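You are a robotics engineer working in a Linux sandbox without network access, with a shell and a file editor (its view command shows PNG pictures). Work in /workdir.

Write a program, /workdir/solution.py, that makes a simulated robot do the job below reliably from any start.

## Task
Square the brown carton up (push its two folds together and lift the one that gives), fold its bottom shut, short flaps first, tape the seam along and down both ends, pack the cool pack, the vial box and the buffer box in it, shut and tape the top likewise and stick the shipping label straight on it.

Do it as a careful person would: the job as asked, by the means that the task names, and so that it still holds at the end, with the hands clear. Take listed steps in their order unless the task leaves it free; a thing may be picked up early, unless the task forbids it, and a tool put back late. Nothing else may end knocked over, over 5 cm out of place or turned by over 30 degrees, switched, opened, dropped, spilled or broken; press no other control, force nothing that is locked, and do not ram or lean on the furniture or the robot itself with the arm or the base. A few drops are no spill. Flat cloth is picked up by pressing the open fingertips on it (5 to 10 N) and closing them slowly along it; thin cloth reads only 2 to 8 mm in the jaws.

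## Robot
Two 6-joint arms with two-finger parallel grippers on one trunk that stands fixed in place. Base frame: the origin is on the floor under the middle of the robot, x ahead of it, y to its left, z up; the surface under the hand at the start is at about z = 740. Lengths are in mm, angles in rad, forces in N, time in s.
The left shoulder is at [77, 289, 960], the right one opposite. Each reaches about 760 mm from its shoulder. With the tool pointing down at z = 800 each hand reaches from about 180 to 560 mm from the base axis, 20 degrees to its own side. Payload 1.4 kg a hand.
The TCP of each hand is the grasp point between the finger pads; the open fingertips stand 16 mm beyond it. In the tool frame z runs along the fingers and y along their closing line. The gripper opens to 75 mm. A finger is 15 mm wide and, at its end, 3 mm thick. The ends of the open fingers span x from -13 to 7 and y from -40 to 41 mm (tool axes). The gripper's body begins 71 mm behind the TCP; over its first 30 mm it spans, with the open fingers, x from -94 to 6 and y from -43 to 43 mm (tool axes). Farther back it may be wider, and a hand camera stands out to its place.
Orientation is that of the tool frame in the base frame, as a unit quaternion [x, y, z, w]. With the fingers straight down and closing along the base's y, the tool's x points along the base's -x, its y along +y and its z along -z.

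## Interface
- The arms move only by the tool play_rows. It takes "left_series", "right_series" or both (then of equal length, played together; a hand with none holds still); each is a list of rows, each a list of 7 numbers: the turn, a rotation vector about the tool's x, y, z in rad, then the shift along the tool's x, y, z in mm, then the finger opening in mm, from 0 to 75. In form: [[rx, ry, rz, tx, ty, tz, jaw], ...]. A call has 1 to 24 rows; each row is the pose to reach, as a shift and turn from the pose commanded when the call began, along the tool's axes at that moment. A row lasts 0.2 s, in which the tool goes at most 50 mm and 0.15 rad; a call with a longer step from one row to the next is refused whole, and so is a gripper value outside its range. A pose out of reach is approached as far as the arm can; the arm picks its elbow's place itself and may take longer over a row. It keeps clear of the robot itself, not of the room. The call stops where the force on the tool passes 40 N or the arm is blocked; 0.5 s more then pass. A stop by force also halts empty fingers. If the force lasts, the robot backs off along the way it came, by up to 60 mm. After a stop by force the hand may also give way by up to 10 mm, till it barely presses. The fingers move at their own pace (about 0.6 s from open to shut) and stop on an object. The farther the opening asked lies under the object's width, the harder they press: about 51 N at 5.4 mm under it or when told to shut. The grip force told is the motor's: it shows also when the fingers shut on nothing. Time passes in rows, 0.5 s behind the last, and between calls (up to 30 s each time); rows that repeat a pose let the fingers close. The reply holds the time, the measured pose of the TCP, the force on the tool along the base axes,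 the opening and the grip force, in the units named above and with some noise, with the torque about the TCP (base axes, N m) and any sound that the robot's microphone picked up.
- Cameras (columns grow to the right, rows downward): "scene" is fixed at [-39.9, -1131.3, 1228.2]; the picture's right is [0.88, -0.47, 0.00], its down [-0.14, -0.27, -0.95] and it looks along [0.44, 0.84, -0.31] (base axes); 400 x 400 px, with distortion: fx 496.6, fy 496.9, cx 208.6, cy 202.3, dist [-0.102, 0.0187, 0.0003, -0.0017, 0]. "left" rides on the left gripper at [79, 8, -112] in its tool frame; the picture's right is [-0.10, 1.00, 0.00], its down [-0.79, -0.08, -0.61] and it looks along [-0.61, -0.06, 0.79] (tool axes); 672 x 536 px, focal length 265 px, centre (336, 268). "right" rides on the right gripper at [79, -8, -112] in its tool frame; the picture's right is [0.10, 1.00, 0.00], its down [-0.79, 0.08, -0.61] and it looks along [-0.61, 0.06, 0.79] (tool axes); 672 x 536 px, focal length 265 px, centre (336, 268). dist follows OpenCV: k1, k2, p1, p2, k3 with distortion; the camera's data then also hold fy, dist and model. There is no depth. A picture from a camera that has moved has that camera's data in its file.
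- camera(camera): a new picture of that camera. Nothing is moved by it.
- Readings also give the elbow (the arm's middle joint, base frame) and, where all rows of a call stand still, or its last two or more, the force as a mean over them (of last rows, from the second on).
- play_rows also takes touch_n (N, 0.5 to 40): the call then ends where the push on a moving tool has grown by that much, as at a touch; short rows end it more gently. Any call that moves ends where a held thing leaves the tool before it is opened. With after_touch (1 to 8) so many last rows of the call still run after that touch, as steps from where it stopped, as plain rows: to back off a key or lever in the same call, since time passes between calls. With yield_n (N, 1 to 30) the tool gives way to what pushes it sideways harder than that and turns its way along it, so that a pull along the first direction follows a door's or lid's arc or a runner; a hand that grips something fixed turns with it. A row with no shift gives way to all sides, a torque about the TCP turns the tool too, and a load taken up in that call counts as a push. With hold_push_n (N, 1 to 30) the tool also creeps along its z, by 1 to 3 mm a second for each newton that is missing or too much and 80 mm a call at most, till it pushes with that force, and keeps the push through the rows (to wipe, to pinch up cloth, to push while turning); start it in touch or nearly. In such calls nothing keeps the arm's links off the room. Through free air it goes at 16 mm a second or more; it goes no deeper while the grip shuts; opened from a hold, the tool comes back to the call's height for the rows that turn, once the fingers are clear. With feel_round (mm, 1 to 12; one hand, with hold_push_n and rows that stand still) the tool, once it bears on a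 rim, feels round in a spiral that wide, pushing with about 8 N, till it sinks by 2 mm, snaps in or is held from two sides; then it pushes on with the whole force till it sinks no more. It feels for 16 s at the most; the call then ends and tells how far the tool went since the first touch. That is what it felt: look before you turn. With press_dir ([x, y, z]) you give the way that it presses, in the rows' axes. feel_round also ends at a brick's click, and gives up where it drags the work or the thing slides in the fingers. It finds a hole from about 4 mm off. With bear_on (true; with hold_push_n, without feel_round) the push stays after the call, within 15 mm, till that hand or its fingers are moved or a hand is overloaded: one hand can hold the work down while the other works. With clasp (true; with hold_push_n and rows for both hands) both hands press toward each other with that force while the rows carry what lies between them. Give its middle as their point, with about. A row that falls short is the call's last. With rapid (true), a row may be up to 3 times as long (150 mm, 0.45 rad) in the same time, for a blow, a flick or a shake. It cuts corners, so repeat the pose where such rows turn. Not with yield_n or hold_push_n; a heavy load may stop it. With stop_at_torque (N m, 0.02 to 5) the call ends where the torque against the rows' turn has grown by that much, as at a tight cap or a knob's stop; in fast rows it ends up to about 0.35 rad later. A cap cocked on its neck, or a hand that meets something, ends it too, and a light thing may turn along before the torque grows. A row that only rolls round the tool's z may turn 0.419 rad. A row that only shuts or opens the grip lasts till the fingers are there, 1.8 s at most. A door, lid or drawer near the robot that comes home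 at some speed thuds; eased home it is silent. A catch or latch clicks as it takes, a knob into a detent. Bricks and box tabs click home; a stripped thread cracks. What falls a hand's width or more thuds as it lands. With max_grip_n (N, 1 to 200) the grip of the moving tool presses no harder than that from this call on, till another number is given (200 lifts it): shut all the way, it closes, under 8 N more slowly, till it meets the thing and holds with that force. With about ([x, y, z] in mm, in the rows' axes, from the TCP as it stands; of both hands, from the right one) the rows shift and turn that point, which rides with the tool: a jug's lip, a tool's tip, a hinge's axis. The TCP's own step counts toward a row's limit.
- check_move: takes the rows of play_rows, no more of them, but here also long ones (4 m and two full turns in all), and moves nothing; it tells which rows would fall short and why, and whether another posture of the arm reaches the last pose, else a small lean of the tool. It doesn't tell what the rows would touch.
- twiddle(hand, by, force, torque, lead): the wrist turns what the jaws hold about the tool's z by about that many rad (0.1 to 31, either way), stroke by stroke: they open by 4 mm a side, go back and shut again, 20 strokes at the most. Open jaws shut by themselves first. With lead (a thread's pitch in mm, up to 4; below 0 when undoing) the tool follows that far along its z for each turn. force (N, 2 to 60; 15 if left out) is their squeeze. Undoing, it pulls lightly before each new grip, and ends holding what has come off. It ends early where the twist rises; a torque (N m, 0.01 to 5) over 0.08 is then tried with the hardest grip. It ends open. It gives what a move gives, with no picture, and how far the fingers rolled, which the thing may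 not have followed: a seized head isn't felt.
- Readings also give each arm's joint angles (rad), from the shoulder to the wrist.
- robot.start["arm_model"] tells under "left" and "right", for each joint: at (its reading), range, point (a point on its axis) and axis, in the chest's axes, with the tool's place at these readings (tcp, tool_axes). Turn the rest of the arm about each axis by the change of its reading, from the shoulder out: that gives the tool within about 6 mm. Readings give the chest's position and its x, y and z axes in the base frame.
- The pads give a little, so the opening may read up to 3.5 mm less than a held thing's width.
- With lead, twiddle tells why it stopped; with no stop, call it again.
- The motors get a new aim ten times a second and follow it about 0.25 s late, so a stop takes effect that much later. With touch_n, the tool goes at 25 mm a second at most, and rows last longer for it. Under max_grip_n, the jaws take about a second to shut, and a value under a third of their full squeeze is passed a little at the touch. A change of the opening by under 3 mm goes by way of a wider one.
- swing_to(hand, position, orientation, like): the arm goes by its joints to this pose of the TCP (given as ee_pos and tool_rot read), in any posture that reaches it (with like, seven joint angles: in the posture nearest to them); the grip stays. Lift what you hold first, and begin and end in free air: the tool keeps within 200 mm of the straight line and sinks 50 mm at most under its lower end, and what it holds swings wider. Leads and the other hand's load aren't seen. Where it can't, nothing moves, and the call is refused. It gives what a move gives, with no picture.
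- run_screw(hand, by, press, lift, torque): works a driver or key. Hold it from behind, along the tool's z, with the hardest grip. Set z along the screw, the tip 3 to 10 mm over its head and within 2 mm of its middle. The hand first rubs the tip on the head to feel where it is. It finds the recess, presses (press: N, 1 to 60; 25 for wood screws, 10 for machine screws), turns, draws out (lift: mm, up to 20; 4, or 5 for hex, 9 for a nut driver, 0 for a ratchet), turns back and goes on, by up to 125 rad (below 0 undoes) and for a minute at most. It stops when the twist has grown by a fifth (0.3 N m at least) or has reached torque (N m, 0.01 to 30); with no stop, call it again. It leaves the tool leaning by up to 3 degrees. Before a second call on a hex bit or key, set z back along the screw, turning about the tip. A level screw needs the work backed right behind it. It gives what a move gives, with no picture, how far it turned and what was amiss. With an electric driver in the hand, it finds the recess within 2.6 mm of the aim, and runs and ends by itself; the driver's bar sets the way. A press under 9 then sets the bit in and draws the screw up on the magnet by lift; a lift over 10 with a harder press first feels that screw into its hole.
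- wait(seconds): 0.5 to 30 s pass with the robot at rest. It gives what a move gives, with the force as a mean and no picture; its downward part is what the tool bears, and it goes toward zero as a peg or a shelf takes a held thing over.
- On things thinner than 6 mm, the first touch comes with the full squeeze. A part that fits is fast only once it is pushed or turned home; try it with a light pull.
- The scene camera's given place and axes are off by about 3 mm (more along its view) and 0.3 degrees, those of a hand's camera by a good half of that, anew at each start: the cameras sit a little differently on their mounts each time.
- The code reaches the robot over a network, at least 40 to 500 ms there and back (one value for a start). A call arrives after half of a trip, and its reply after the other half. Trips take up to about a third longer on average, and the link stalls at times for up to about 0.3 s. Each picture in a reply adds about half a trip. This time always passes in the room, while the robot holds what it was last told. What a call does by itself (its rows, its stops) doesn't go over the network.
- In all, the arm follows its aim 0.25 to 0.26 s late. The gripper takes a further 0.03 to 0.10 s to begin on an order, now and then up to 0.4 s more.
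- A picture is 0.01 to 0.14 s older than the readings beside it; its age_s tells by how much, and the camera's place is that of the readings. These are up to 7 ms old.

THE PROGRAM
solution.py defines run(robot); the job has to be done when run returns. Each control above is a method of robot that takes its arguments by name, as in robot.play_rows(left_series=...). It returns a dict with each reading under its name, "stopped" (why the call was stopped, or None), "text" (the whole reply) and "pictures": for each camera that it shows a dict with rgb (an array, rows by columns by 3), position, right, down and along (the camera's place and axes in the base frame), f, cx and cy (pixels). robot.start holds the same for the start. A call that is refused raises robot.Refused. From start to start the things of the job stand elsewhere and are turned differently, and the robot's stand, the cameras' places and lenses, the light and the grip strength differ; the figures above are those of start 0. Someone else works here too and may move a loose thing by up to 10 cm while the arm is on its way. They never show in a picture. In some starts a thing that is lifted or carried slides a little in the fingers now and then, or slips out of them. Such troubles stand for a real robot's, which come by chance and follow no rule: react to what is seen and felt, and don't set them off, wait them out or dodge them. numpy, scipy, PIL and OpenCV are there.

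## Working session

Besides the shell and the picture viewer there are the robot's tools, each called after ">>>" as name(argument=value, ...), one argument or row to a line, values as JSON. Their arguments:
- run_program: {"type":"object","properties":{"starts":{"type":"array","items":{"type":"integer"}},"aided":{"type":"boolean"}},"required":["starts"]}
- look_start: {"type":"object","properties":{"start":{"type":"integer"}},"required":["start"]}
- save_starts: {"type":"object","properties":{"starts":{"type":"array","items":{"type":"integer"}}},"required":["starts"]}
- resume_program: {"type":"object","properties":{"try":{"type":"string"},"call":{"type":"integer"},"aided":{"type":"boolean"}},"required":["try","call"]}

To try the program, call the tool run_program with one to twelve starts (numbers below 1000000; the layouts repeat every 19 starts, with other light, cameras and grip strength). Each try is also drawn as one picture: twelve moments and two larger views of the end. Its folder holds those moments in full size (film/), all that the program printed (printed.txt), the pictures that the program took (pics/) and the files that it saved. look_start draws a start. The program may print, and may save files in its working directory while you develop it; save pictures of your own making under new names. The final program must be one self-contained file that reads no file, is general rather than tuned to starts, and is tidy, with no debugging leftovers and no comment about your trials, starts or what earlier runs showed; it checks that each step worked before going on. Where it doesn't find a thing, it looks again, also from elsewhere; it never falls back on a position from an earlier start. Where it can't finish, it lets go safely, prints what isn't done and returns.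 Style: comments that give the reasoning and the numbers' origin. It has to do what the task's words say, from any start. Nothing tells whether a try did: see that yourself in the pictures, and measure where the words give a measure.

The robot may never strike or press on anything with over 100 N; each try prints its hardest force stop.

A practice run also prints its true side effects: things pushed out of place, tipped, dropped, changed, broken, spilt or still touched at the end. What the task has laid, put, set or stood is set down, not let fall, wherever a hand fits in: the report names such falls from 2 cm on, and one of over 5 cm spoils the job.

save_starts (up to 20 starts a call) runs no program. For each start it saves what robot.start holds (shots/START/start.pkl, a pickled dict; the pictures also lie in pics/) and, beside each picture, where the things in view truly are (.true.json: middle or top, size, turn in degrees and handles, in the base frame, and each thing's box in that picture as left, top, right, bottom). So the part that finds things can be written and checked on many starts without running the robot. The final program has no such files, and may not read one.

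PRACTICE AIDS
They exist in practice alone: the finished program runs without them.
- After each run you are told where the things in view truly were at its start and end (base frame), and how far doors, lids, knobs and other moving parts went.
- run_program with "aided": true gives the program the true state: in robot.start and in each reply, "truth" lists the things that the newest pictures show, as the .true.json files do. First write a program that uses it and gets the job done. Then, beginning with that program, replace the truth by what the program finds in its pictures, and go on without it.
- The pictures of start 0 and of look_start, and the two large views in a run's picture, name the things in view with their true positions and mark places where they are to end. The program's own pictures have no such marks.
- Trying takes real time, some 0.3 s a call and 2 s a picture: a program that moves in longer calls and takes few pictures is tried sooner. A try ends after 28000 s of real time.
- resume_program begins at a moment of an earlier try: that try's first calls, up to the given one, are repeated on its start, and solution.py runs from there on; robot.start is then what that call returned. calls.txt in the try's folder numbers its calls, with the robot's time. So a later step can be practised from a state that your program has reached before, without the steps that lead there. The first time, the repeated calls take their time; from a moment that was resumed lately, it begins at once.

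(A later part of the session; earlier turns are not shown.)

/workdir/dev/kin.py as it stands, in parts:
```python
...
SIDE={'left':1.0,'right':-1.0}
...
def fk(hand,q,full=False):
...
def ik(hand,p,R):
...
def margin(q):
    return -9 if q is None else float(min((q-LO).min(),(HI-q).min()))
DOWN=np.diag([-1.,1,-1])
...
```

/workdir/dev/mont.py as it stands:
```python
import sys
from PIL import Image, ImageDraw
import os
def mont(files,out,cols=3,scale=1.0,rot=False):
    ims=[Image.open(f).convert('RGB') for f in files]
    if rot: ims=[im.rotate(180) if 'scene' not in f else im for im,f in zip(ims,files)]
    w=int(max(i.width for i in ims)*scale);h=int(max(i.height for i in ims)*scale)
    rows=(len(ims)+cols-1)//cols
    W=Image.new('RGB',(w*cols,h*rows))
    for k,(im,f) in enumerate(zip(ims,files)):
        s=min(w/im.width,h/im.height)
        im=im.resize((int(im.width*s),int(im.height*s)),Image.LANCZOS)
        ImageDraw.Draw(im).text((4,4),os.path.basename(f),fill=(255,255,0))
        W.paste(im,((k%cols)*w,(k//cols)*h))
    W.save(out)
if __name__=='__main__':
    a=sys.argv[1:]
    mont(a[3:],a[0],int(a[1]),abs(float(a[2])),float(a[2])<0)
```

View /workdir/tmp/m.png

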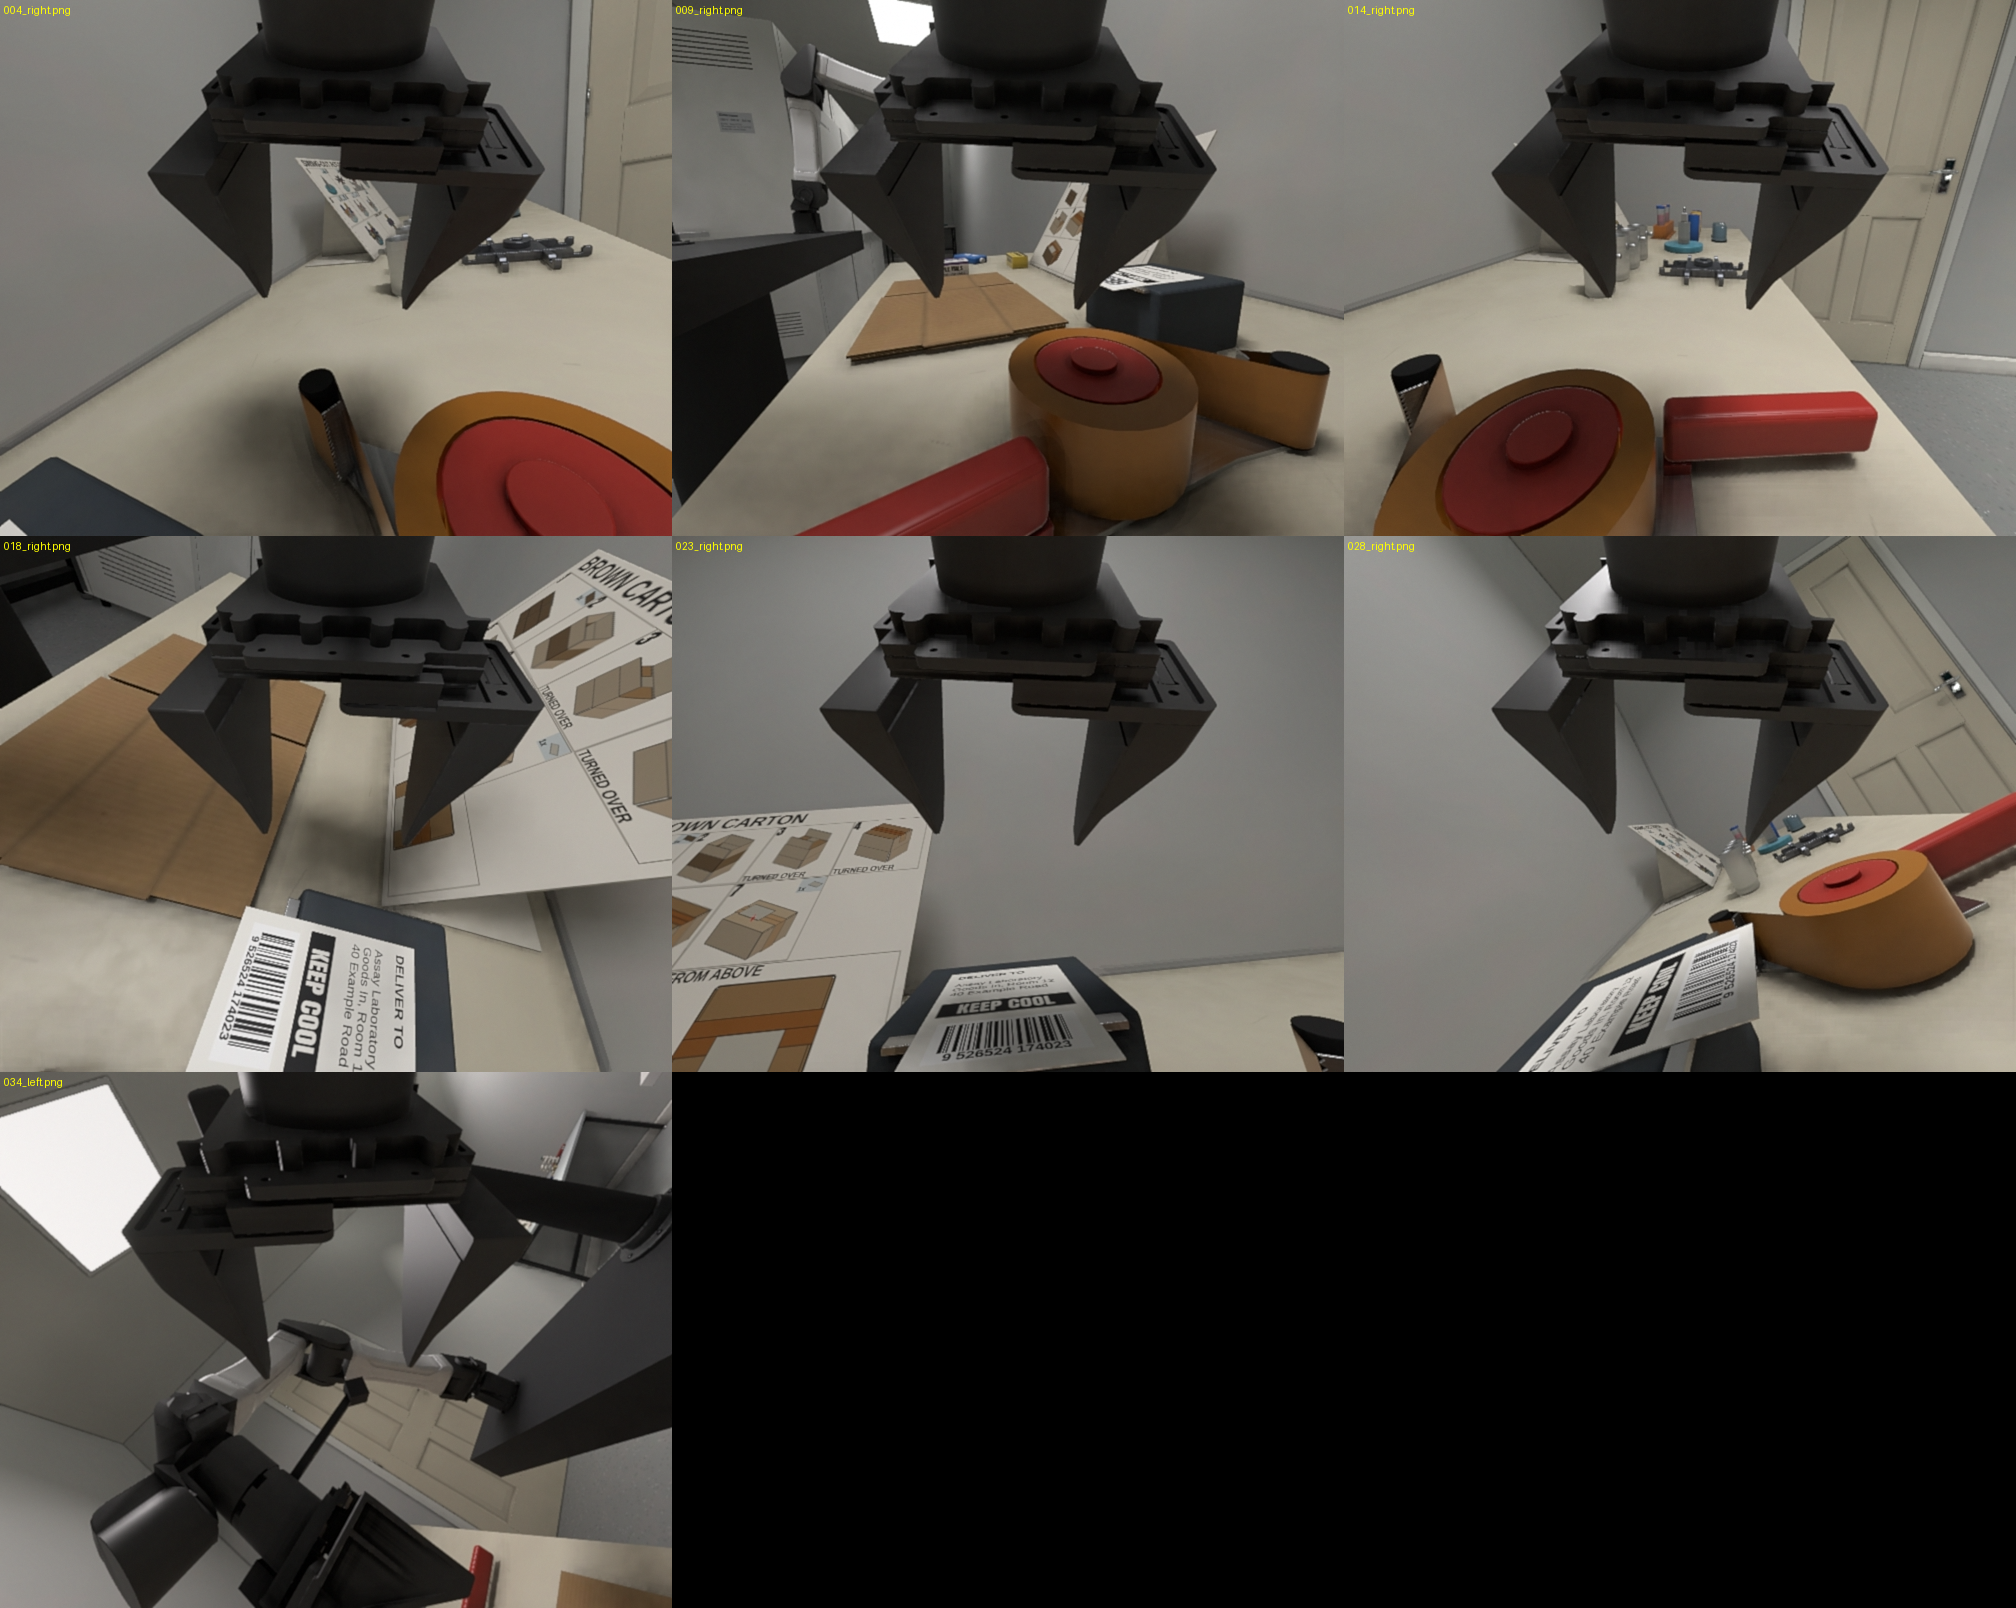

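```bash
cd /workdir; python3 - <<'EOF'
from PIL import Image
def c(f,box,k):
    im=Image.open(f).rotate(180).crop(box); return im.resize((im.width*k,im.height*k),Image.BICUBIC)
a=c('runs/003_start3/pics/014_right.png',(400,330,580,480),5)
b=c('runs/004_start3/pics/004_right.png',(270,355,450,536),5)
d=c('runs/004_start3/pics/009_right.png',(490,320,670,470),5)
e=c('runs/004_start3/pics/014_right.png',(0,330,180,500),5)
W=Image.new('RGB',(1800,1660)); W.paste(a,(0,0));W.paste(d,(900,0));W.paste(b,(0,750));W.paste(e,(900,750))
W=W.point(lambda v:int(255*(v/255)**.7)); W.save('tmp/m.png')
EOF
```

```text
(no output)
```

View /workdir/tmp/m.png

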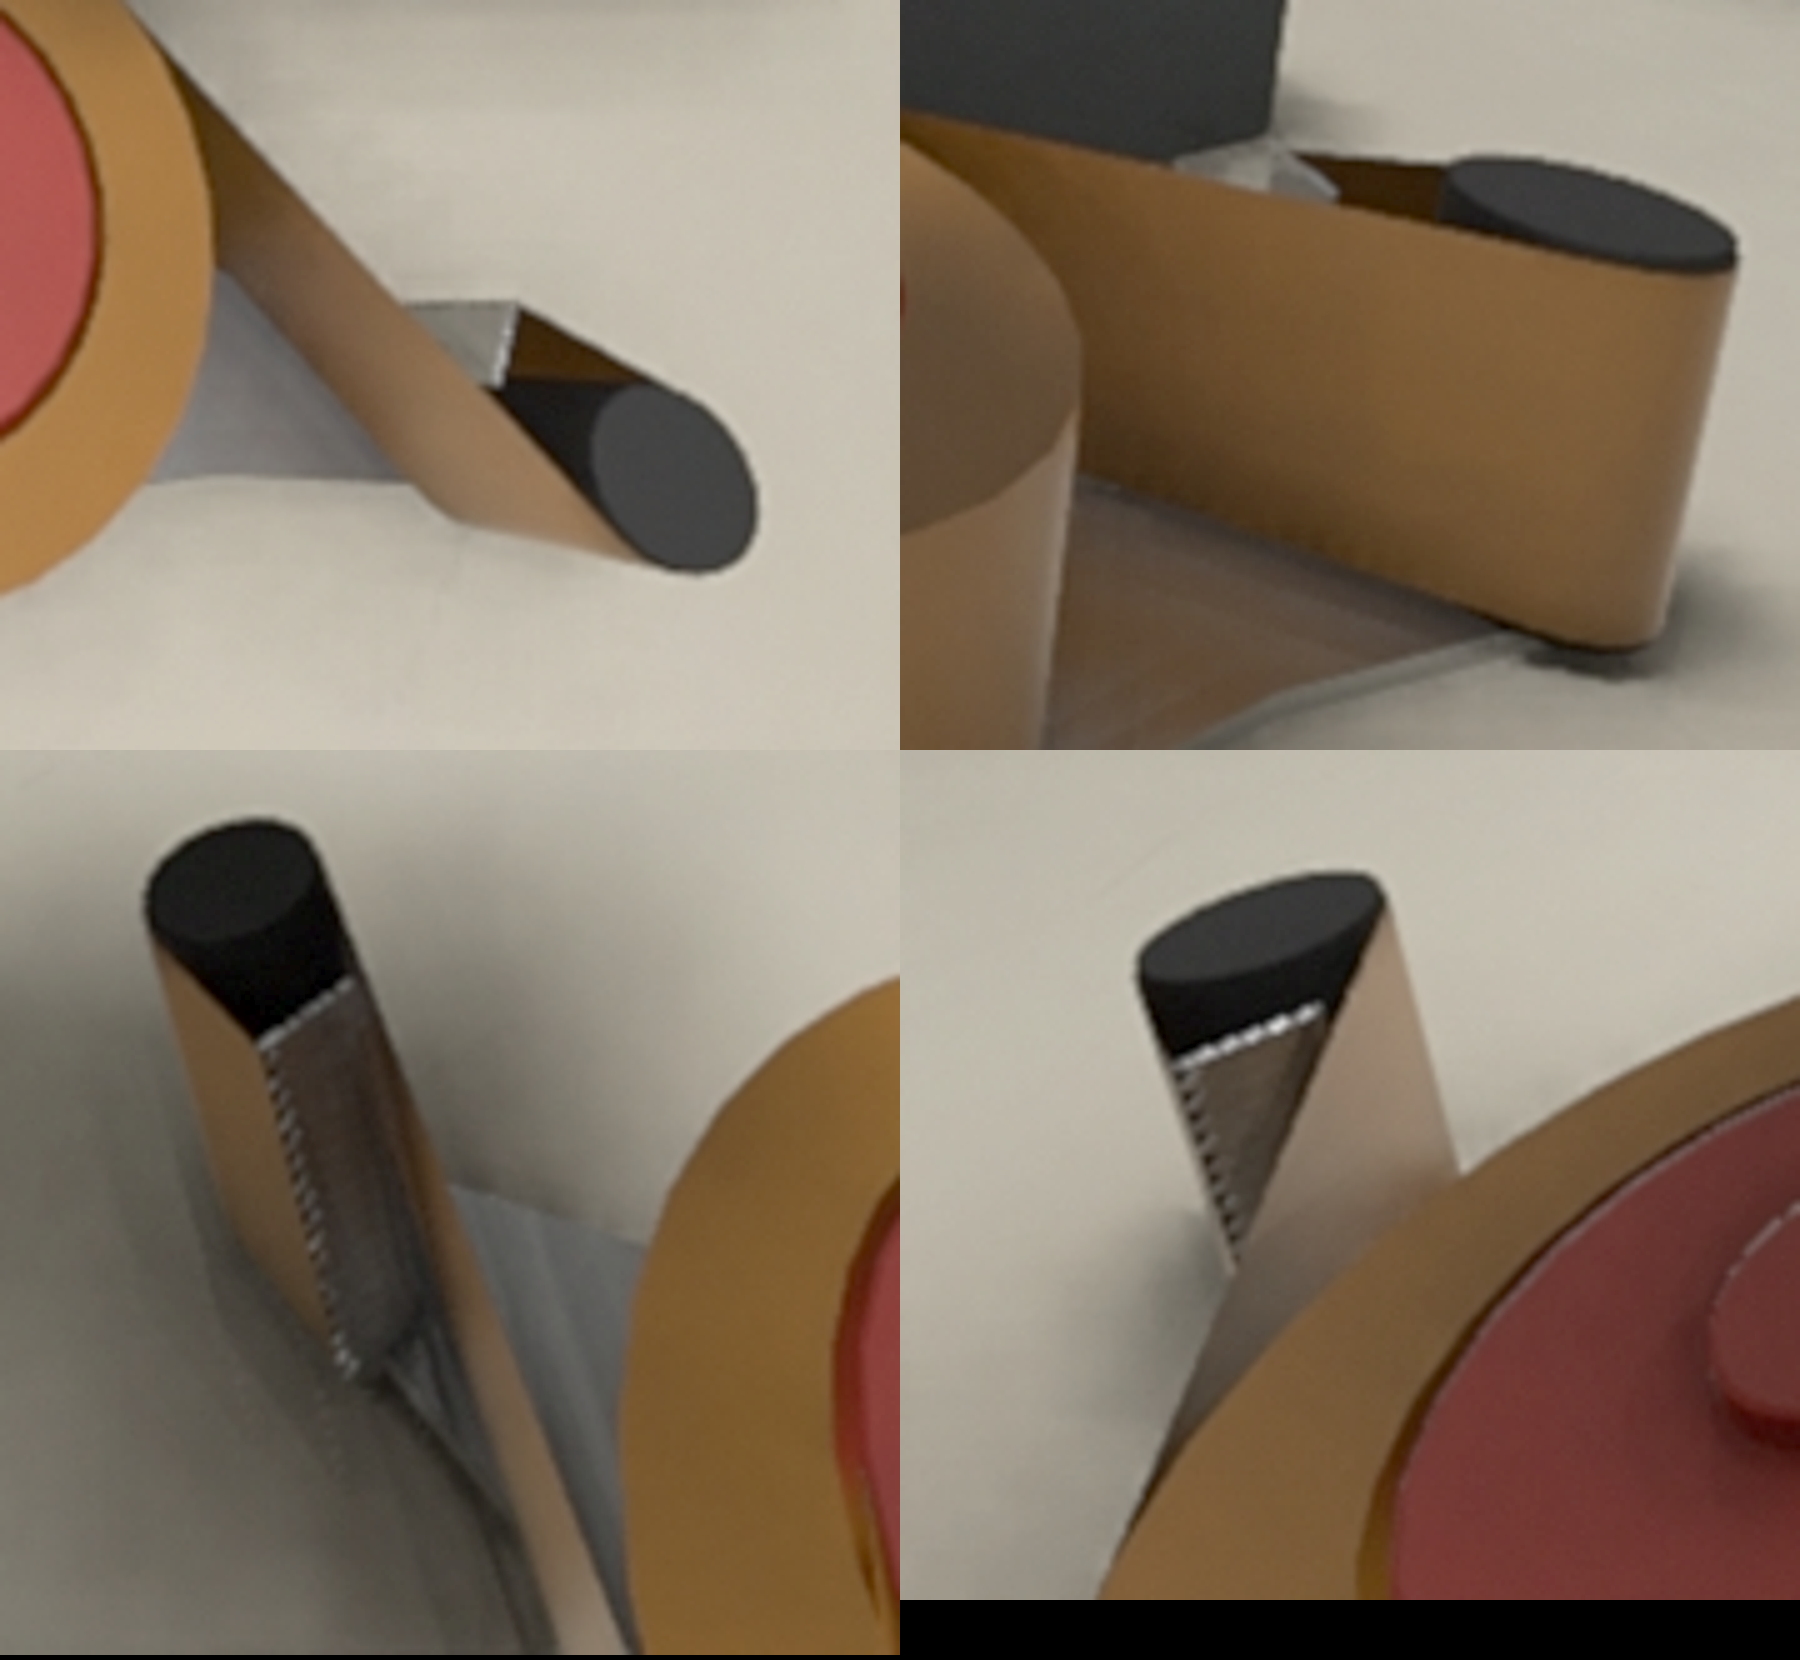

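```bash
cd /workdir; cat > dev/exp_cal.py <<'EOF'
import sys, time, pickle
sys.path.insert(0,'/workdir/dev')
import numpy as np
from scipy.spatial.transform import Rotation as Rot
from kin import *
CAMP={'left':np.array([79,8,-112.]),'right':np.array([79,-8,-112.])}
def camR(h):
    s=SIDE[h]
    M=np.array([[-.1*s,1,0],[-.79,-.08*s,-.61],[-.61,-.06*s,.79]]).T
    u,_,v=np.linalg.svd(M); return u@v
def poses(h,C,n,seed):
    rng=np.random.default_rng(seed); out=[]
    while len(out)<n:
        c=C+[rng.uniform(-220,130),rng.uniform(-300,300),rng.uniform(200,380)]
        d=C-c; d/=np.linalg.norm(d)
        px=(rng.uniform(270,400),rng.uniform(100,170))
        v=camR(h)@np.array([(px[0]-336)/265,(px[1]-268)/265,1]); v/=np.linalg.norm(v)
        R=Rot.from_rotvec(d*rng.uniform(0,6.28)).as_matrix()@Rot.align_vectors([d],[v])[0].as_matrix()
        p=c-R@CAMP[h]
        if margin(ik(h,p,R))<.12 or p[2]<880 or p[0]>C[0]+130 or p[0]<230 or (p-R@[44,0,166])[0]<230 or (p-R@[44,0,166])[0]>C[0]+130: continue
        out.append((p,R))
    return out
def run(robot):
    log=[]
    T={t['name']:t for t in robot.start['truth']}
    t=T['brown carton']; a=np.radians(t['yaw']); C=np.array(t['centre'])+75*np.array([np.cos(a),np.sin(a),0])
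    def keep(r,**k):
        r=dict(r); r['pictures']={c:{a:b for a,b in p.items() if a!='rgb'} for c,p in r.get('pictures',{}).items()}; r.update(k); log.append(r)
    keep(robot.start,kind='start')
    def go(h,p,R):
        try:
            r=robot.swing_to(hand=h,position=[float(x) for x in p],orientation=[float(x) for x in Rot.from_matrix(R).as_quat()],like=[float(x) for x in np.insert(ik(h,p,R),2,0)])
            keep(r,kind='swing',hand=h,cmd=(p,R)); return True
        except robot.Refused as e: print('refused',e)
    for h,o in (('right','left'),('left','right')):
        go(o,np.array([250,SIDE[o]*480,960.]),DOWN)
        for p,R in poses(h,C,22,1):
            if go(h,p,R): keep(robot.camera(camera=h),kind='pic',hand=h,cmd=(p,R))
    r=robot.play_rows(left_series=[[0,0,0,0,0,0,0]]*4); print(r['text'],list(r),list(r['pictures']))
    keep(robot.camera(camera='left'),kind='shut')
    pickle.dump(log,open('log.pkl','wb'))
EOF
cp dev/exp_cal.py solution.py
```

```text
(no output)
```

>>> run_program(
  starts=[3,22,7],
  aided=true,
)

```text
start 3: the program ran to its end; ended at 76 s after 92 calls; force stops 0; side effects: none; picture: runs/005_start3/film.png
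truly, at the start (base frame, mm): brown carton middle [415.0, -25.0, 742.0], turned -90.0 degrees; cool pack middle [505.0, 304.0, 752.0], turned -60.0 degrees; brown carton inside top [370.0, -25.0, 818.0], turned -90.0 degrees; vial box middle [415.0, 123.0, 760.0], turned 2.0 degrees; buffer box middle [621.0, 170.0, 758.0], turned -95.0 degrees; shipping label middle [600.0, -325.0, 815.0], turned -90.0 degrees; brown carton back bottom flap middle [326.0, -175.0, 751.0], turned to 0.0 degrees (shut 90.0, open 0.0); brown carton front bottom flap middle [326.0, -25.0, 742.0], turned to 0.0 degrees (shut 90.0, open 0.0); brown carton back wall middle [415.0, -175.0, 751.0], turned to 178.0 degrees (shut 90.0, open 0.0); brown carton left bottom flap middle [330.0, 10.0, 748.0], turned to 0.0 degrees (shut 90.0, open 0.0); brown carton left wall middle [415.0, 10.0, 748.0], turned to 2.0 degrees (shut 90.0, open 0.0); brown carton back top flap middle [504.0, -175.0, 751.0], turned to 0.0 degrees (shut 90.0, open 0.0); brown carton front top flap middle [504.0, -25.0, 742.0], turned to 0.0 degrees (shut 90.0, open 0.0); brown carton left top flap middle [500.0, 10.0, 748.0], turned to 0.0 degrees (shut 90.0, open 0.0); red tape gun middle [439.0, -451.0, 769.0], turned 10.0 degrees; label feeder middle [626.0, -325.0, 777.0], turned -90.0 degrees
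truly, at the end (base frame, mm): cool pack middle [505.0, 304.0, 752.0], turned -60.0 degrees; brown carton inside top [370.0, -25.0, 818.0], turned -90.0 degrees; vial box middle [415.0, 123.0, 760.0], turned 2.0 degrees; buffer box middle [621.0, 170.0, 758.0], turned -95.0 degrees; shipping label middle [600.0, -325.0, 815.0], turned -90.0 degrees; brown carton left bottom flap middle [330.0, 10.0, 748.0], turned to 0.0 degrees (shut 90.0, open 0.0); brown carton left wall middle [415.0, 10.0, 748.0], turned to 2.0 degrees (shut 90.0, open 0.0); brown carton front bottom flap middle [326.0, -25.0, 742.0], turned to 0.0 degrees (shut 90.0, open 0.0); brown carton left top flap middle [500.0, 10.0, 748.0], turned to 0.0 degrees (shut 90.0, open 0.0); brown carton front top flap middle [504.0, -25.0, 742.0], turned to 0.0 degrees (shut 90.0, open 0.0); red tape gun middle [439.0, -451.0, 769.0], turned 10.0 degrees; brown carton back bottom flap middle [326.0, -175.0, 751.0], turned to 0.0 degrees (shut 90.0, open 0.0); brown carton back wall middle [415.0, -175.0, 751.0], turned to 178.0 degrees (shut 90.0, open 0.0); brown carton right bottom flap middle [330.0, -210.0, 744.0], turned to -0.0 degrees (shut 90.0, open 0.0); brown carton back top flap middle [504.0, -175.0, 751.0], turned to 0.0 degrees (shut 90.0, open 0.0); brown carton right wall middle [415.0, -210.0, 744.0], turned to 2.0 degrees (shut 90.0, open 0.0)
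truly, parts that move: brown carton back bottom flap turns from 90 (shut) to 0 (open) degrees: 0 at the start, 0 to 0 on the way, 0 at the end; brown carton front bottom flap turns from 90 (shut) to 0 (open) degrees: 0 at the start, 0 to 0 on the way, 0 at the end; brown carton back wall turns from 90 (shut) to 0 (open) degrees: 178 at the start, 178 to 178 on the way, 178 at the end; brown carton left bottom flap turns from 90 (shut) to 0 (open) degrees: 0 at the start, 0 to 0 on the way, 0 at the end; brown carton left wall turns from 90 (shut) to 0 (open) degrees: 2 at the start, 2 to 2 on the way, 2 at the end; brown carton back top flap turns from 90 (shut) to 0 (open) degrees: 0 at the start, 0 to 0 on the way, 0 at the end; brown carton front top flap turns from 90 (shut) to 0 (open) degrees: 0 at the start, 0 to 0 on the way, 0 at the end; brown carton left top flap turns from 90 (shut) to 0 (open) degrees: 0 at the start, 0 to 0 on the way, 0 at the end
t: 75.9
left_ee_pos: [360.4, 70.1, 972.3]
left_tool_rot: [0.41, 0.853, -0.159, 0.279]
left_ft_force: [1.3, -1.7, 1.0]
left_mean force: [1.81, -1.38, 0.69]
left_ft_torque: [0.03, 0.02, 0.04]
left_width: 0.1
left_grip_force: 45.1
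left_joint angles: [0.579, 0.016, 0.0, 1.925, 0.583, 1.339, -0.243]
left_elbow: [80.5, 284.8, 1224.5]
right_ee_pos: [250.7, -479.5, 960.8]
right_tool_rot: [-0.003, 1.0, -0.002, 0.007]
right_ft_force: [-2.4, 1.5, -0.9]
right_mean force: [-2.12, 1.94, -0.86]
right_ft_torque: [0.0, -0.08, 0.06]
right_width: 74.8
right_grip_force: 0.1
right_joint angles: [-0.656, 0.08, 0.0, 1.817, 1.232, 1.564, -0.661]
right_elbow: [93.8, -325.7, 1222.2]
left joints allow a turn about the tool's z of: [1.745, -2.443]
chest position: [0.0, 0.1, 959.8]
chest axes: [[1.0, 0.0, 0.0], [0.0, 1.0, 0.0], [0.0, 0.0, 1.0]] ['stopped', 'text', 't', 'left_ee_pos', 'left_tool_rot', 'left_ft_force', 'left_mean force', 'left_ft_torque', 'left_width', 'left_grip_force', 'left_joint angles', 'left_elbow', 'right_ee_pos', 'right_tool_rot', 'right_ft_force', 'right_mean force', 'right_ft_torque', 'right_width', 'right_grip_force', 'right_joint angles', 'right_elbow', "left joints allow a turn about the tool's z of", 'chest position', 'chest axes', 'truth', 'pictures'] []

start 22: the program crashed; ended at 0 s after 0 calls; force stops 0; side effects: none; picture: runs/005_start22/film.png
truly, at the start (base frame, mm): cool pack middle [505.0, 304.0, 752.0], turned -60.0 degrees; brown carton inside top [370.0, -25.0, 818.0], turned -90.0 degrees; vial box middle [415.0, 123.0, 760.0], turned 2.0 degrees; buffer box middle [621.0, 170.0, 758.0], turned -95.0 degrees; shipping label middle [600.0, -325.0, 815.0], turned -90.0 degrees; brown carton back bottom flap middle [326.0, -175.0, 751.0], turned to 0.0 degrees (shut 90.0, open 0.0); brown carton right bottom flap middle [330.0, -210.0, 744.0], turned to -0.0 degrees (shut 90.0, open 0.0); brown carton back wall middle [415.0, -175.0, 751.0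], turned to 178.0 degrees (shut 90.0, open 0.0); brown carton front bottom flap middle [326.0, -25.0, 742.0], turned to 0.0 degrees (shut 90.0, open 0.0); brown carton right wall middle [415.0, -210.0, 744.0], turned to 2.0 degrees (shut 90.0, open 0.0); brown carton left bottom flap middle [330.0, 10.0, 748.0], turned to 0.0 degrees (shut 90.0, open 0.0); brown carton left wall middle [415.0, 10.0, 748.0], turned to 2.0 degrees (shut 90.0, open 0.0); brown carton back top flap middle [504.0, -175.0, 751.0], turned to 0.0 degrees (shut 90.0, open 0.0); brown carton right top flap middle [500.0, -210.0, 744.0], turned to -0.0 degrees (shut 90.0, open 0.0); brown carton left top flap middle [500.0, 10.0, 748.0], turned to 0.0 degrees (shut 90.0, open 0.0); brown carton front top flap middle [504.0, -25.0, 742.0], turned to 0.0 degrees (shut 90.0, open 0.0)
truly, at the end (base frame, mm): cool pack middle [505.0, 304.0, 752.0], turned -60.0 degrees; brown carton inside top [370.0, -25.0, 818.0], turned -90.0 degrees; vial box middle [415.0, 123.0, 760.0], turned 2.0 degrees; buffer box middle [621.0, 170.0, 758.0], turned -95.0 degrees; shipping label middle [600.0, -325.0, 815.0], turned -90.0 degrees; brown carton back bottom flap middle [326.0, -175.0, 751.0], turned to 0.0 degrees (shut 90.0, open 0.0); brown carton right bottom flap middle [330.0, -210.0, 744.0], turned to -0.0 degrees (shut 90.0, open 0.0); brown carton back wall middle [415.0, -175.0, 751.0], turned to 178.0 degrees (shut 90.0, open 0.0); brown carton front bottom flap middle [326.0, -25.0, 742.0], turned to 0.0 degrees (shut 90.0, open 0.0); brown carton right wall middle [415.0, -210.0, 744.0], turned to 2.0 degrees (shut 90.0, open 0.0); brown carton left bottom flap middle [330.0, 10.0, 748.0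], turned to 0.0 degrees (shut 90.0, open 0.0); brown carton left wall middle [415.0, 10.0, 748.0], turned to 2.0 degrees (shut 90.0, open 0.0); brown carton back top flap middle [504.0, -175.0, 751.0], turned to 0.0 degrees (shut 90.0, open 0.0); brown carton right top flap middle [500.0, -210.0, 744.0], turned to -0.0 degrees (shut 90.0, open 0.0); brown carton left top flap middle [500.0, 10.0, 748.0], turned to 0.0 degrees (shut 90.0, open 0.0); brown carton front top flap middle [504.0, -25.0, 742.0], turned to 0.0 degrees (shut 90.0, open 0.0)
truly, parts that move: brown carton back bottom flap turns from 90 (shut) to 0 (open) degrees: 0 at the start, 0 to 0 on the way, 0 at the end; brown carton right bottom flap turns from 90 (shut) to 0 (open) degrees: -0 at the start, -0 to -0 on the way, -0 at the end; brown carton back wall turns from 90 (shut) to 0 (open) degrees: 178 at the start, 178 to 178 on the way, 178 at the end; brown carton front bottom flap turns from 90 (shut) to 0 (open) degrees: 0 at the start, 0 to 0 on the way, 0 at the end; brown carton right wall turns from 90 (shut) to 0 (open) degrees: 2 at the start, 2 to 2 on the way, 2 at the end; brown carton left bottom flap turns from 90 (shut) to 0 (open) degrees: 0 at the start, 0 to 0 on the way, 0 at the end; brown carton left wall turns from 90 (shut) to 0 (open) degrees: 2 at the start, 2 to 2 on the way, 2 at the end; brown carton back top flap turns from 90 (shut) to 0 (open) degrees: 0 at the start, 0 to 0 on the way, 0 at the end
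Traceback (most recent call last):
  File "solution.py", line 26, in run
    t=T['brown carton']; a=np.radians(t['yaw']); C=np.array(t['centre'])+75*np.array([np.cos(a),np.sin(a),0])
      ~^^^^^^^^^^^^^^^^
KeyError: 'brown carton'

start 7: the program ran to its end; ended at 92 s after 92 calls; force stops 0; side effects: none; picture: runs/005_start7/film.png
truly, at the start (base frame, mm): brown carton middle [415.0, 75.0, 742.0], turned -90.0 degrees; cool pack middle [554.0, 380.0, 752.0], turned 157.0 degrees; brown carton inside top [370.0, 75.0, 818.0], turned -90.0 degrees; vial box middle [370.0, 260.0, 760.0], turned -2.0 degrees; buffer box middle [502.0, 255.0, 758.0], turned -47.0 degrees; shipping label middle [600.0, -225.0, 815.0], turned -90.0 degrees; brown carton back bottom flap middle [326.0, -75.0, 751.0], turned to 0.0 degrees (shut 90.0, open 0.0); brown carton left bottom flap middle [330.0, 110.0, 748.0], turned to 0.0 degrees (shut 90.0, open 0.0); brown carton back wall middle [415.0, -75.0, 751.0], turned to 178.0 degrees (shut 90.0, open 0.0); brown carton front bottom flap middle [326.0, 75.0, 742.0], turned to 0.0 degrees (shut 90.0, open 0.0); brown carton left wall middle [415.0, 110.0, 748.0], turned to 2.0 degrees (shut 90.0, open 0.0); brown carton back top flap middle [504.0, -75.0, 751.0], turned to 0.0 degrees (shut 90.0, open 0.0); brown carton left top flap middle [500.0, 110.0, 748.0], turned to 0.0 degrees (shut 90.0, open 0.0); brown carton front top flap middle [504.0, 75.0, 742.0], turned to 0.0 degrees (shut 90.0, open 0.0); red tape gun middle [439.0, -351.0, 769.0], turned 10.0 degrees; label feeder middle [626.0, -225.0, 777.0], turned -90.0 degrees
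truly, at the end (base frame, mm): brown carton middle [415.0, 75.0, 742.0], turned -90.0 degrees; cool pack middle [554.0, 380.0, 752.0], turned 157.0 degrees; brown carton inside top [370.0, 75.0, 818.0], turned -90.0 degrees; vial box middle [370.0, 260.0, 760.0], turned -2.0 degrees; buffer box middle [502.0, 255.0, 758.0], turned -47.0 degrees; shipping label middle [600.0, -225.0, 815.0], turned -90.0 degrees; brown carton left bottom flap middle [330.0, 110.0, 748.0], turned to 0.0 degrees (shut 90.0, open 0.0); brown carton front bottom flap middle [326.0, 75.0, 742.0], turned to 0.0 degrees (shut 90.0, open 0.0); brown carton left wall middle [415.0, 110.0, 748.0], turned to 2.0 degrees (shut 90.0, open 0.0); brown carton back bottom flap middle [326.0, -75.0, 751.0], turned to 0.0 degrees (shut 90.0, open 0.0); brown carton back wall middle [415.0, -75.0, 751.0], turned to 178.0 degrees (shut 90.0, open 0.0); brown carton left top flap middle [500.0, 110.0, 748.0], turned to 0.0 degrees (shut 90.0, open 0.0); brown carton right bottom flap middle [330.0, -110.0, 744.0], turned to -0.0 degrees (shut 90.0, open 0.0); brown carton front top flap middle [504.0, 75.0, 742.0], turned to 0.0 degrees (shut 90.0, open 0.0); red tape gun middle [439.0, -351.0, 769.0], turned 10.0 degrees; brown carton right wall middle [415.0, -110.0, 744.0], turned to 2.0 degrees (shut 90.0, open 0.0)
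truly, parts that move: brown carton back bottom flap turns from 90 (shut) to 0 (open) degrees: 0 at the start, 0 to 0 on the way, 0 at the end; brown carton left bottom flap turns from 90 (shut) to 0 (open) degrees: 0 at the start, 0 to 0 on the way, 0 at the end; brown carton back wall turns from 90 (shut) to 0 (open) degrees: 178 at the start, 178 to 178 on the way, 178 at the end; brown carton front bottom flap turns from 90 (shut) to 0 (open) degrees: 0 at the start, 0 to 0 on the way, 0 at the end; brown carton left wall turns from 90 (shut) to 0 (open) degrees: 2 at the start, 2 to 2 on the way, 2 at the end; brown carton back top flap turns from 90 (shut) to 0 (open) degrees: 0 at the start, 0 to 0 on the way, 0 at the end; brown carton left top flap turns from 90 (shut) to 0 (open) degrees: 0 at the start, 0 to 0 on the way, 0 at the end; brown carton front top flap turns from 90 (shut) to 0 (open) degrees: 0 at the start, 0 to 0 on the way, 0 at the end
t: 91.5
left_ee_pos: [331.1, 57.1, 1005.5]
left_tool_rot: [0.445, 0.866, -0.145, 0.176]
left_ft_force: [0.0, 0.4, 0.4]
left_mean force: [0.95, -0.08, 1.28]
left_ft_torque: [0.05, 0.05, -0.02]
left_width: 0.1
left_grip_force: 44.3
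left_joint angles: [0.661, 0.136, 0.0, 1.595, 1.0, 1.356, -0.243]
left_elbow: [103.5, 265.2, 1222.5]
right_ee_pos: [250.7, -479.7, 960.8]
right_tool_rot: [-0.003, 1.0, -0.002, 0.005]
right_ft_force: [-1.0, 0.6, -0.5]
right_mean force: [-1.57, 1.33, -0.56]
right_ft_torque: [-0.01, -0.09, 0.01]
right_width: 74.9
right_grip_force: 0.1
right_joint angles: [-0.654, 0.082, 0.0, 1.815, 1.234, 1.567, -0.66]
right_elbow: [94.2, -326.5, 1222.2]
left joints allow a turn about the tool's z of: [1.745, -2.443]
chest position: [0.1, 0.0, 960.1]
chest axes: [[1.0, 0.0, 0.0], [0.0, 1.0, 0.0], [0.0, 0.0, 1.0]] ['stopped', 'text', 't', 'left_ee_pos', 'left_tool_rot', 'left_ft_force', 'left_mean force', 'left_ft_torque', 'left_width', 'left_grip_force', 'left_joint angles', 'left_elbow', 'right_ee_pos', 'right_tool_rot', 'right_ft_force', 'right_mean force', 'right_ft_torque', 'right_width', 'right_grip_force', 'right_joint angles', 'right_elbow', "left joints allow a turn about the tool's z of", 'chest position', 'chest axes', 'truth', 'pictures'] []
```

```bash
cd /workdir; ls runs
```

```text
002_start3
003_start3
004_start3
005_start22
005_start3
005_start7
```

```bash
cd /workdir; cat > dev/an1.py <<'EOF'
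import pickle,sys
sys.path.insert(0,'dev')
from kin import *
np.set_printoptions(precision=1,suppress=True,linewidth=170)
def jac(h,q):
    p,R=fk(h,q);J=np.zeros((6,6))
    for j in range(6):
        d=np.zeros(6);d[j]=1e-5;p2,R2=fk(h,q+d)
        J[:3,j]=(p2-p)/1e-5/1000;J[3:,j]=Rot.from_matrix(R2@R.T).as_rotvec()/1e-5
    return J
for run in ('005_start3','005_start7'):
  L=pickle.load(open(f'runs/{run}/log.pkl','rb'))
  for h in ('right','left'):
    prev=np.delete(L[0][h+'_joint angles'],2);E=[];S=[];T=[];Qs=[]
    for r in L:
        q=np.delete(r[h+'_joint angles'],2)
        if r['kind']=='pic' and r['hand']==h:
            qc=ik(h,*r['cmd']);tau=jac(h,q).T@np.r_[r[h+'_ft_force'],r[h+'_ft_torque']]
            E.append((qc-q)*1000);S.append(qc-prev);T.append(tau);prev=q;Qs.append(q)
            if run=='005_start3' and h=='right': print(E[-1],np.round(S[-1]*100),tau*10)
    E,S,T=map(np.array,(E,S,T))
    for j in range(6):
        c=np.linalg.lstsq(np.c_[np.sign(S[:,j]),np.ones(len(S))],E[:,j],rcond=None)[0]
        k=np.polyfit(E[:,j]/1000,T[:,j],1)
        print(run,h,j,'fric,bias',c,'res %.1f'%np.std(E[:,j]-c[0]*np.sign(S[:,j])-c[1]),'kp',k, 'res %.2f'%np.std(T[:,j]-np.polyval(k,E[:,j]/1000)))
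EOF
python3 dev/an1.py;  python3 dev/mont.py tmp/m.png 4 -0.6 $(ls runs/005_start3/pics/*.png | grep -v 000_ | sed -n '1~4p')
```

```text
Traceback (most recent call last):
  File "/workdir/dev/an1.py", line 16, in <module>
    q=np.delete(r[h+'_joint angles'],2)
                ~^^^^^^^^^^^^^^^^^^^
KeyError: 'right_joint angles'
```

View /workdir/tmp/m.png

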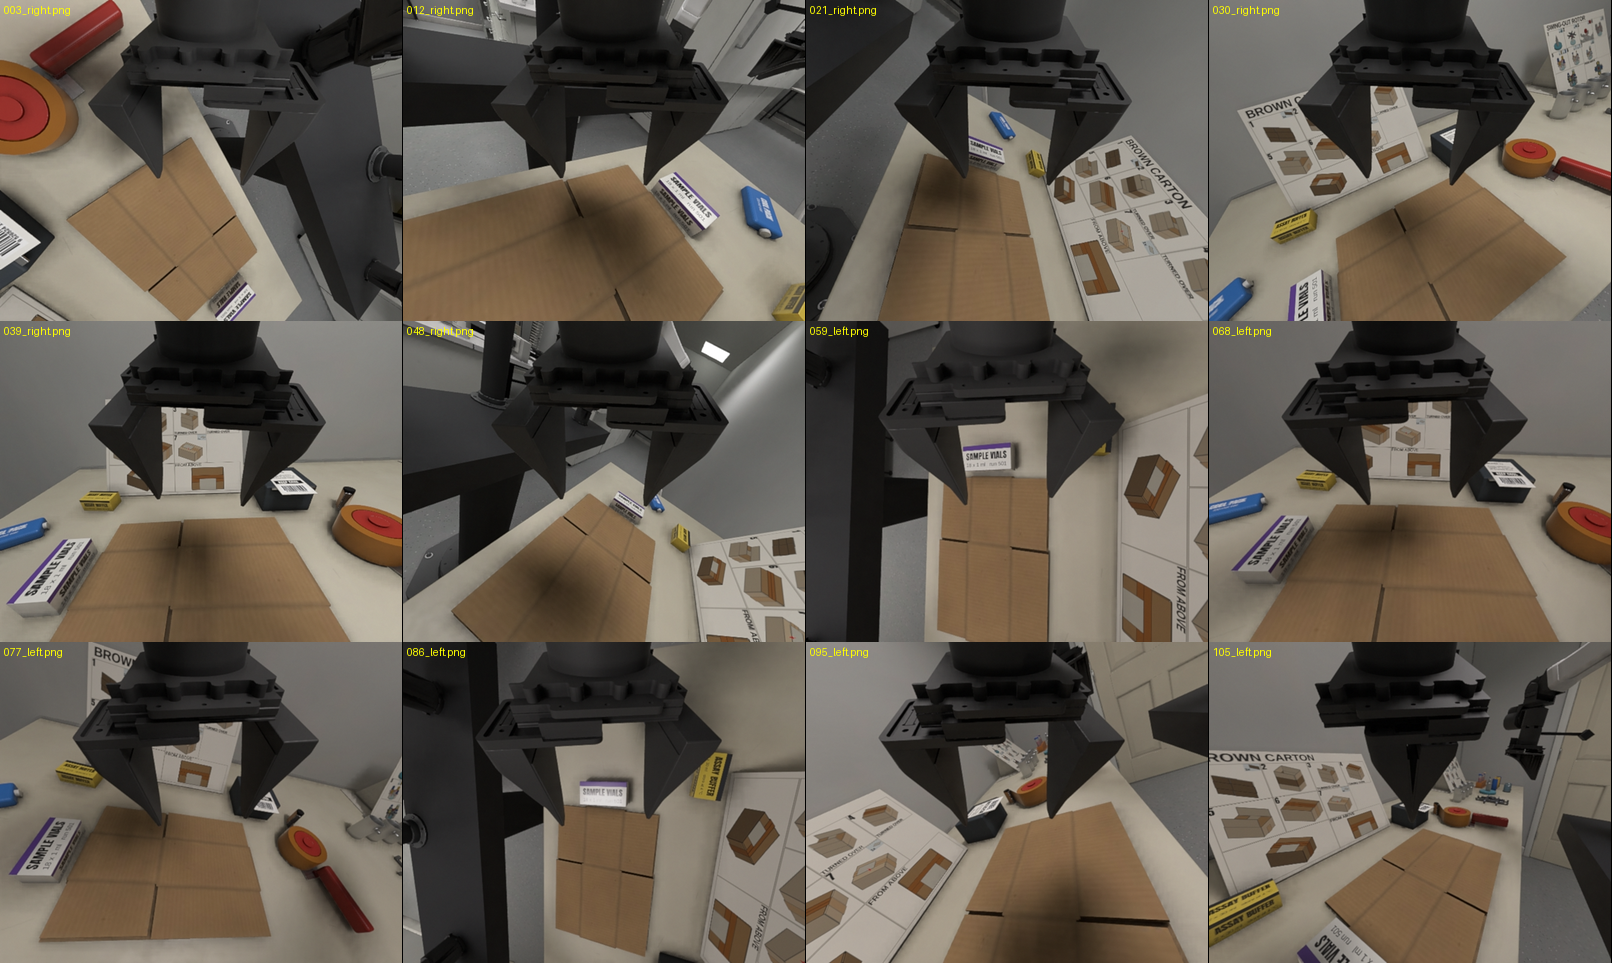

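```bash
cd /workdir; sed -i "s/        q=np.delete(r\[h+'_joint angles'\],2)/        if r['kind']!='swing': continue\n        q=np.delete(r[h+'_joint angles'],2)/; s/r\['kind'\]=='pic' and/r['kind']=='swing' and/" dev/an1.py; python3 dev/an1.py; python3 -c "
import pickle
L=pickle.load(open('runs/005_start3/log.pkl','rb'));print({k:v for k,v in L[3].items() if k!='truth'})"
```

```text
[ -3.6 -10.1   7.4   6.5 -13.2   1.1] [-106.   -9.   62.  -17.  -84.  118.] [-4.8 -0.9 -6.3 -3.6  0.8  0.4]
[  5.  -11.4  -9.2  -0.2   2.   -6.5] [ 120.  -15.  -31.  -30.   97. -102.] [-1.6 12.1 13.2  3.2  0.6 -0.1]
[ -8.3   7.2 -10.1   7.  -11.  -10.6] [-94.  14. -33.  60. -59. -90.] [ 5.7  6.5 18.2  9.5  1.8  0.3]
[ 2.2 -9.9  6.7 -2.1 -8.  -6.1] [ 16. -41.  39. -32.  -3. -99.] [ -6.8  -4.4 -15.1  -9.2   3.   -1.2]
[ 6.9 14.7 -8.5 -4.6  4.2 -4.5] [ 70.  54. -13. -22.  24. -77.] [-2.4  2.1  2.1  1.3  0.6  0.7]
[ -5.2  -8.8   8.9   3.  -11.2   2.4] [-110.  -46.   76.  -33.  -68.  313.] [-4.6 -0.9 -7.7 -4.4  2.6  0.6]
[  6.7  10.1 -14.7   9.9   8.2  -2.2] [100.  19. -46.   7. 114. -18.] [-3.6 11.  25.3 14.2  1.2 -1.8]
[ -6.3 -14.3  15.3 -10.1 -12.   -8.4] [-34. -16.  28. -31. -48. -34.] [ -4.9  -5.  -15.2  -8.1   2.5   1.5]
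[  5.6  10.7 -13.6  11.2   4.6  -8. ] [  77.   25.  -42.   36.   71. -124.] [-4.4  2.6  4.9  1.7 -0.2  0.9]
[ -5.7  15.2 -14.3  13.7  -8.9  -4.7] [ -96.   33.  -47.   47. -118. -114.] [12.6  8.6 25.6 18.4 -0.8  3.5]
[  9.6 -14.1  13.5  -4.1  13.7   9.4] [ 86. -40.  51. -47. 115. 151.] [  2.7  -4.5 -17.2 -10.8  -0.6  -1. ]
[ 3.  11.5 -9.   0.4  7.7 -9. ] [ 27.  44. -42.  45.   7. -61.] [-8.6  3.6 18.3 12.4 -0.8  2.5]
[ -3.  -12.9 -13.6  13.4  -3.7   7.7] [-59. -20. -20.  12. -42. 184.] [-2.1  9.5  7.6  0.6  2.4 -1.1]
[-5.4 -9.7 12.6 -4.8 -9.8 -4.6] [-85. -29.  90. -54. -81. -11.] [-11.   -0.6 -16.4  -9.9   3.8   2.6]
[  5.4   8.3 -11.3   4.6   4.5  -8.3] [101.  28. -66.  30. 101. -58.] [-1.6  5.3 10.9  6.4 -0.9  0.1]
[  3.6 -12.7  14.1  -5.8  -5.   -6.7] [  19.  -33.   36.  -18.   -8. -101.] [-4.  -1.8 -1.   0.3  2.4  0.4]
[ -2.7  15.3 -18.   10.6  -7.    8.8] [-33.  22. -24.   9.  -4. 123.] [-0.3  9.7 23.5 14.9  0.6 -2. ]
[  4.4 -10.7  10.8  -2.   -3.6  -6. ] [  1. -19.  37. -34.  -7. -29.] [  2.1  -7.3 -17.1  -9.2  -0.6   1.1]
[  4.3 -12.5  13.5  -9.    8.1  -7.8] [ 23. -22.  17.  -6.  20. -59.] [  1.2  -4.2 -15.6  -9.5  -0.6  -0.4]
[ -5.6  11.6 -11.3   4.8  -9.5   6.7] [-69.  58. -79.  70. -76.  75.] [ 8.5  5.1 22.5 16.4  1.5 -2.4]
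[ 2.4 -8.   7.9 -3.7  3.6 -8.9] [  10.  -58.   62.  -28.    1. -221.] [ -6.   -1.1 -12.6  -9.3   2.4  -1.1]
[ -5.1 -10.6   9.7  14.4  -8.    3.7] [-20. -37.   3.   8.  -8.  35.] [-0.2 -2.9 -5.5 -3.   0.1 -1.5]
[ -4.7  14.  -14.3   8.9   6.8   7.3] [-67.  63. -33.  31.  50.  71.] [ 2.1  5.8 16.2  8.7 -2.6  0.9]
005_start3 right 0 fric,bias [ 5.  -0.1] res 1.8 kp [-22.4  -0.1] res 0.52
005_start3 right 1 fric,bias [11.5  0.3] res 2.3 kp [29.1  0.2] res 0.45
005_start3 right 2 fric,bias [11.6 -0.7] res 2.8 kp [-115.7    0.1] res 0.64
005_start3 right 3 fric,bias [6. 3.] res 4.3 kp [78.5 -0.1] res 0.74
005_start3 right 4 fric,bias [ 7.4 -1.1] res 3.0 kp [-11.    0.1] res 0.13
005_start3 right 5 fric,bias [ 6.4 -0.5] res 2.4 kp [-10.6  -0. ] res 0.13
005_start3 left 0 fric,bias [ 3.1 -0.4] res 1.9 kp [-22.1   0. ] res 0.76
005_start3 left 1 fric,bias [12.5  0.6] res 5.4 kp [19.8  0.1] res 0.87
005_start3 left 2 fric,bias [11.3 -0.6] res 8.7 kp [-100.8    0.1] res 0.97
005_start3 left 3 fric,bias [9.  0.6] res 5.0 kp [42.   0.2] res 1.21
005_start3 left 4 fric,bias [ 6.2 -1.2] res 3.3 kp [0.7 0. ] res 0.21
005_start3 left 5 fric,bias [5.5 0.2] res 2.2 kp [-8.2 -0. ] res 0.20
005_start7 right 0 fric,bias [4.1 0.1] res 1.6 kp [-42.3  -0.1] res 0.45
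005_start7 right 1 fric,bias [13.1  0.5] res 5.1 kp [41.   0.2] res 0.39
005_start7 right 2 fric,bias [14.1 -1.5] res 7.4 kp [-106.1    0.5] res 0.85
005_start7 right 3 fric,bias [11.8 -1.6] res 4.8 kp [81.4  0.5] res 0.70
005_start7 right 4 fric,bias [ 7.8 -0.3] res 2.3 kp [-10.   0.] res 0.19
005_start7 right 5 fric,bias [ 7.2 -0.1] res 3.7 kp [-9.1 -0. ] res 0.21
005_start7 left 0 fric,bias [ 4.  -0.3] res 2.0 kp [-12.1  -0. ] res 0.44
005_start7 left 1 fric,bias [12.8 -1.7] res 5.1 kp [33.6  0.2] res 0.59
005_start7 left 2 fric,bias [11.4  0.9] res 7.4 kp [-101.9    0.1] res 0.93
005_start7 left 3 fric,bias [8.2 1.3] res 6.6 kp [73.9  0. ] res 0.81
005_start7 left 4 fric,bias [ 8.2 -1.2] res 3.8 kp [-2.8 -0. ] res 0.19
005_start7 left 5 fric,bias [6.7 0.5] res 3.4 kp [-0.1 -0. ] res 0.16
{'stopped': None, 'text': 'taken', 'taken': '', 'pictures': {'right': {'position': array([ 377.1, -330.5, 1051.7]), 'right': array([ 0.7854, -0.476 , -0.3957]), 'down': array([-0.5605, -0.8182, -0.1283]), 'along': array([-0.2628,  0.3226, -0.9093]), 'f': 264.8, 'cx': 336.0, 'cy': 268.0, 'age_s': 0.045}}, 'kind': 'pic', 'hand': 'right', 'cmd': (array([ 343.56923989, -279.78922642,  930.72968076]), array([[ 0.67966255,  0.71968948,  0.14179518],
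       [ 0.387975  , -0.51675967,  0.76317418],
       [ 0.62252246, -0.46368792, -0.63044372]]))}
```

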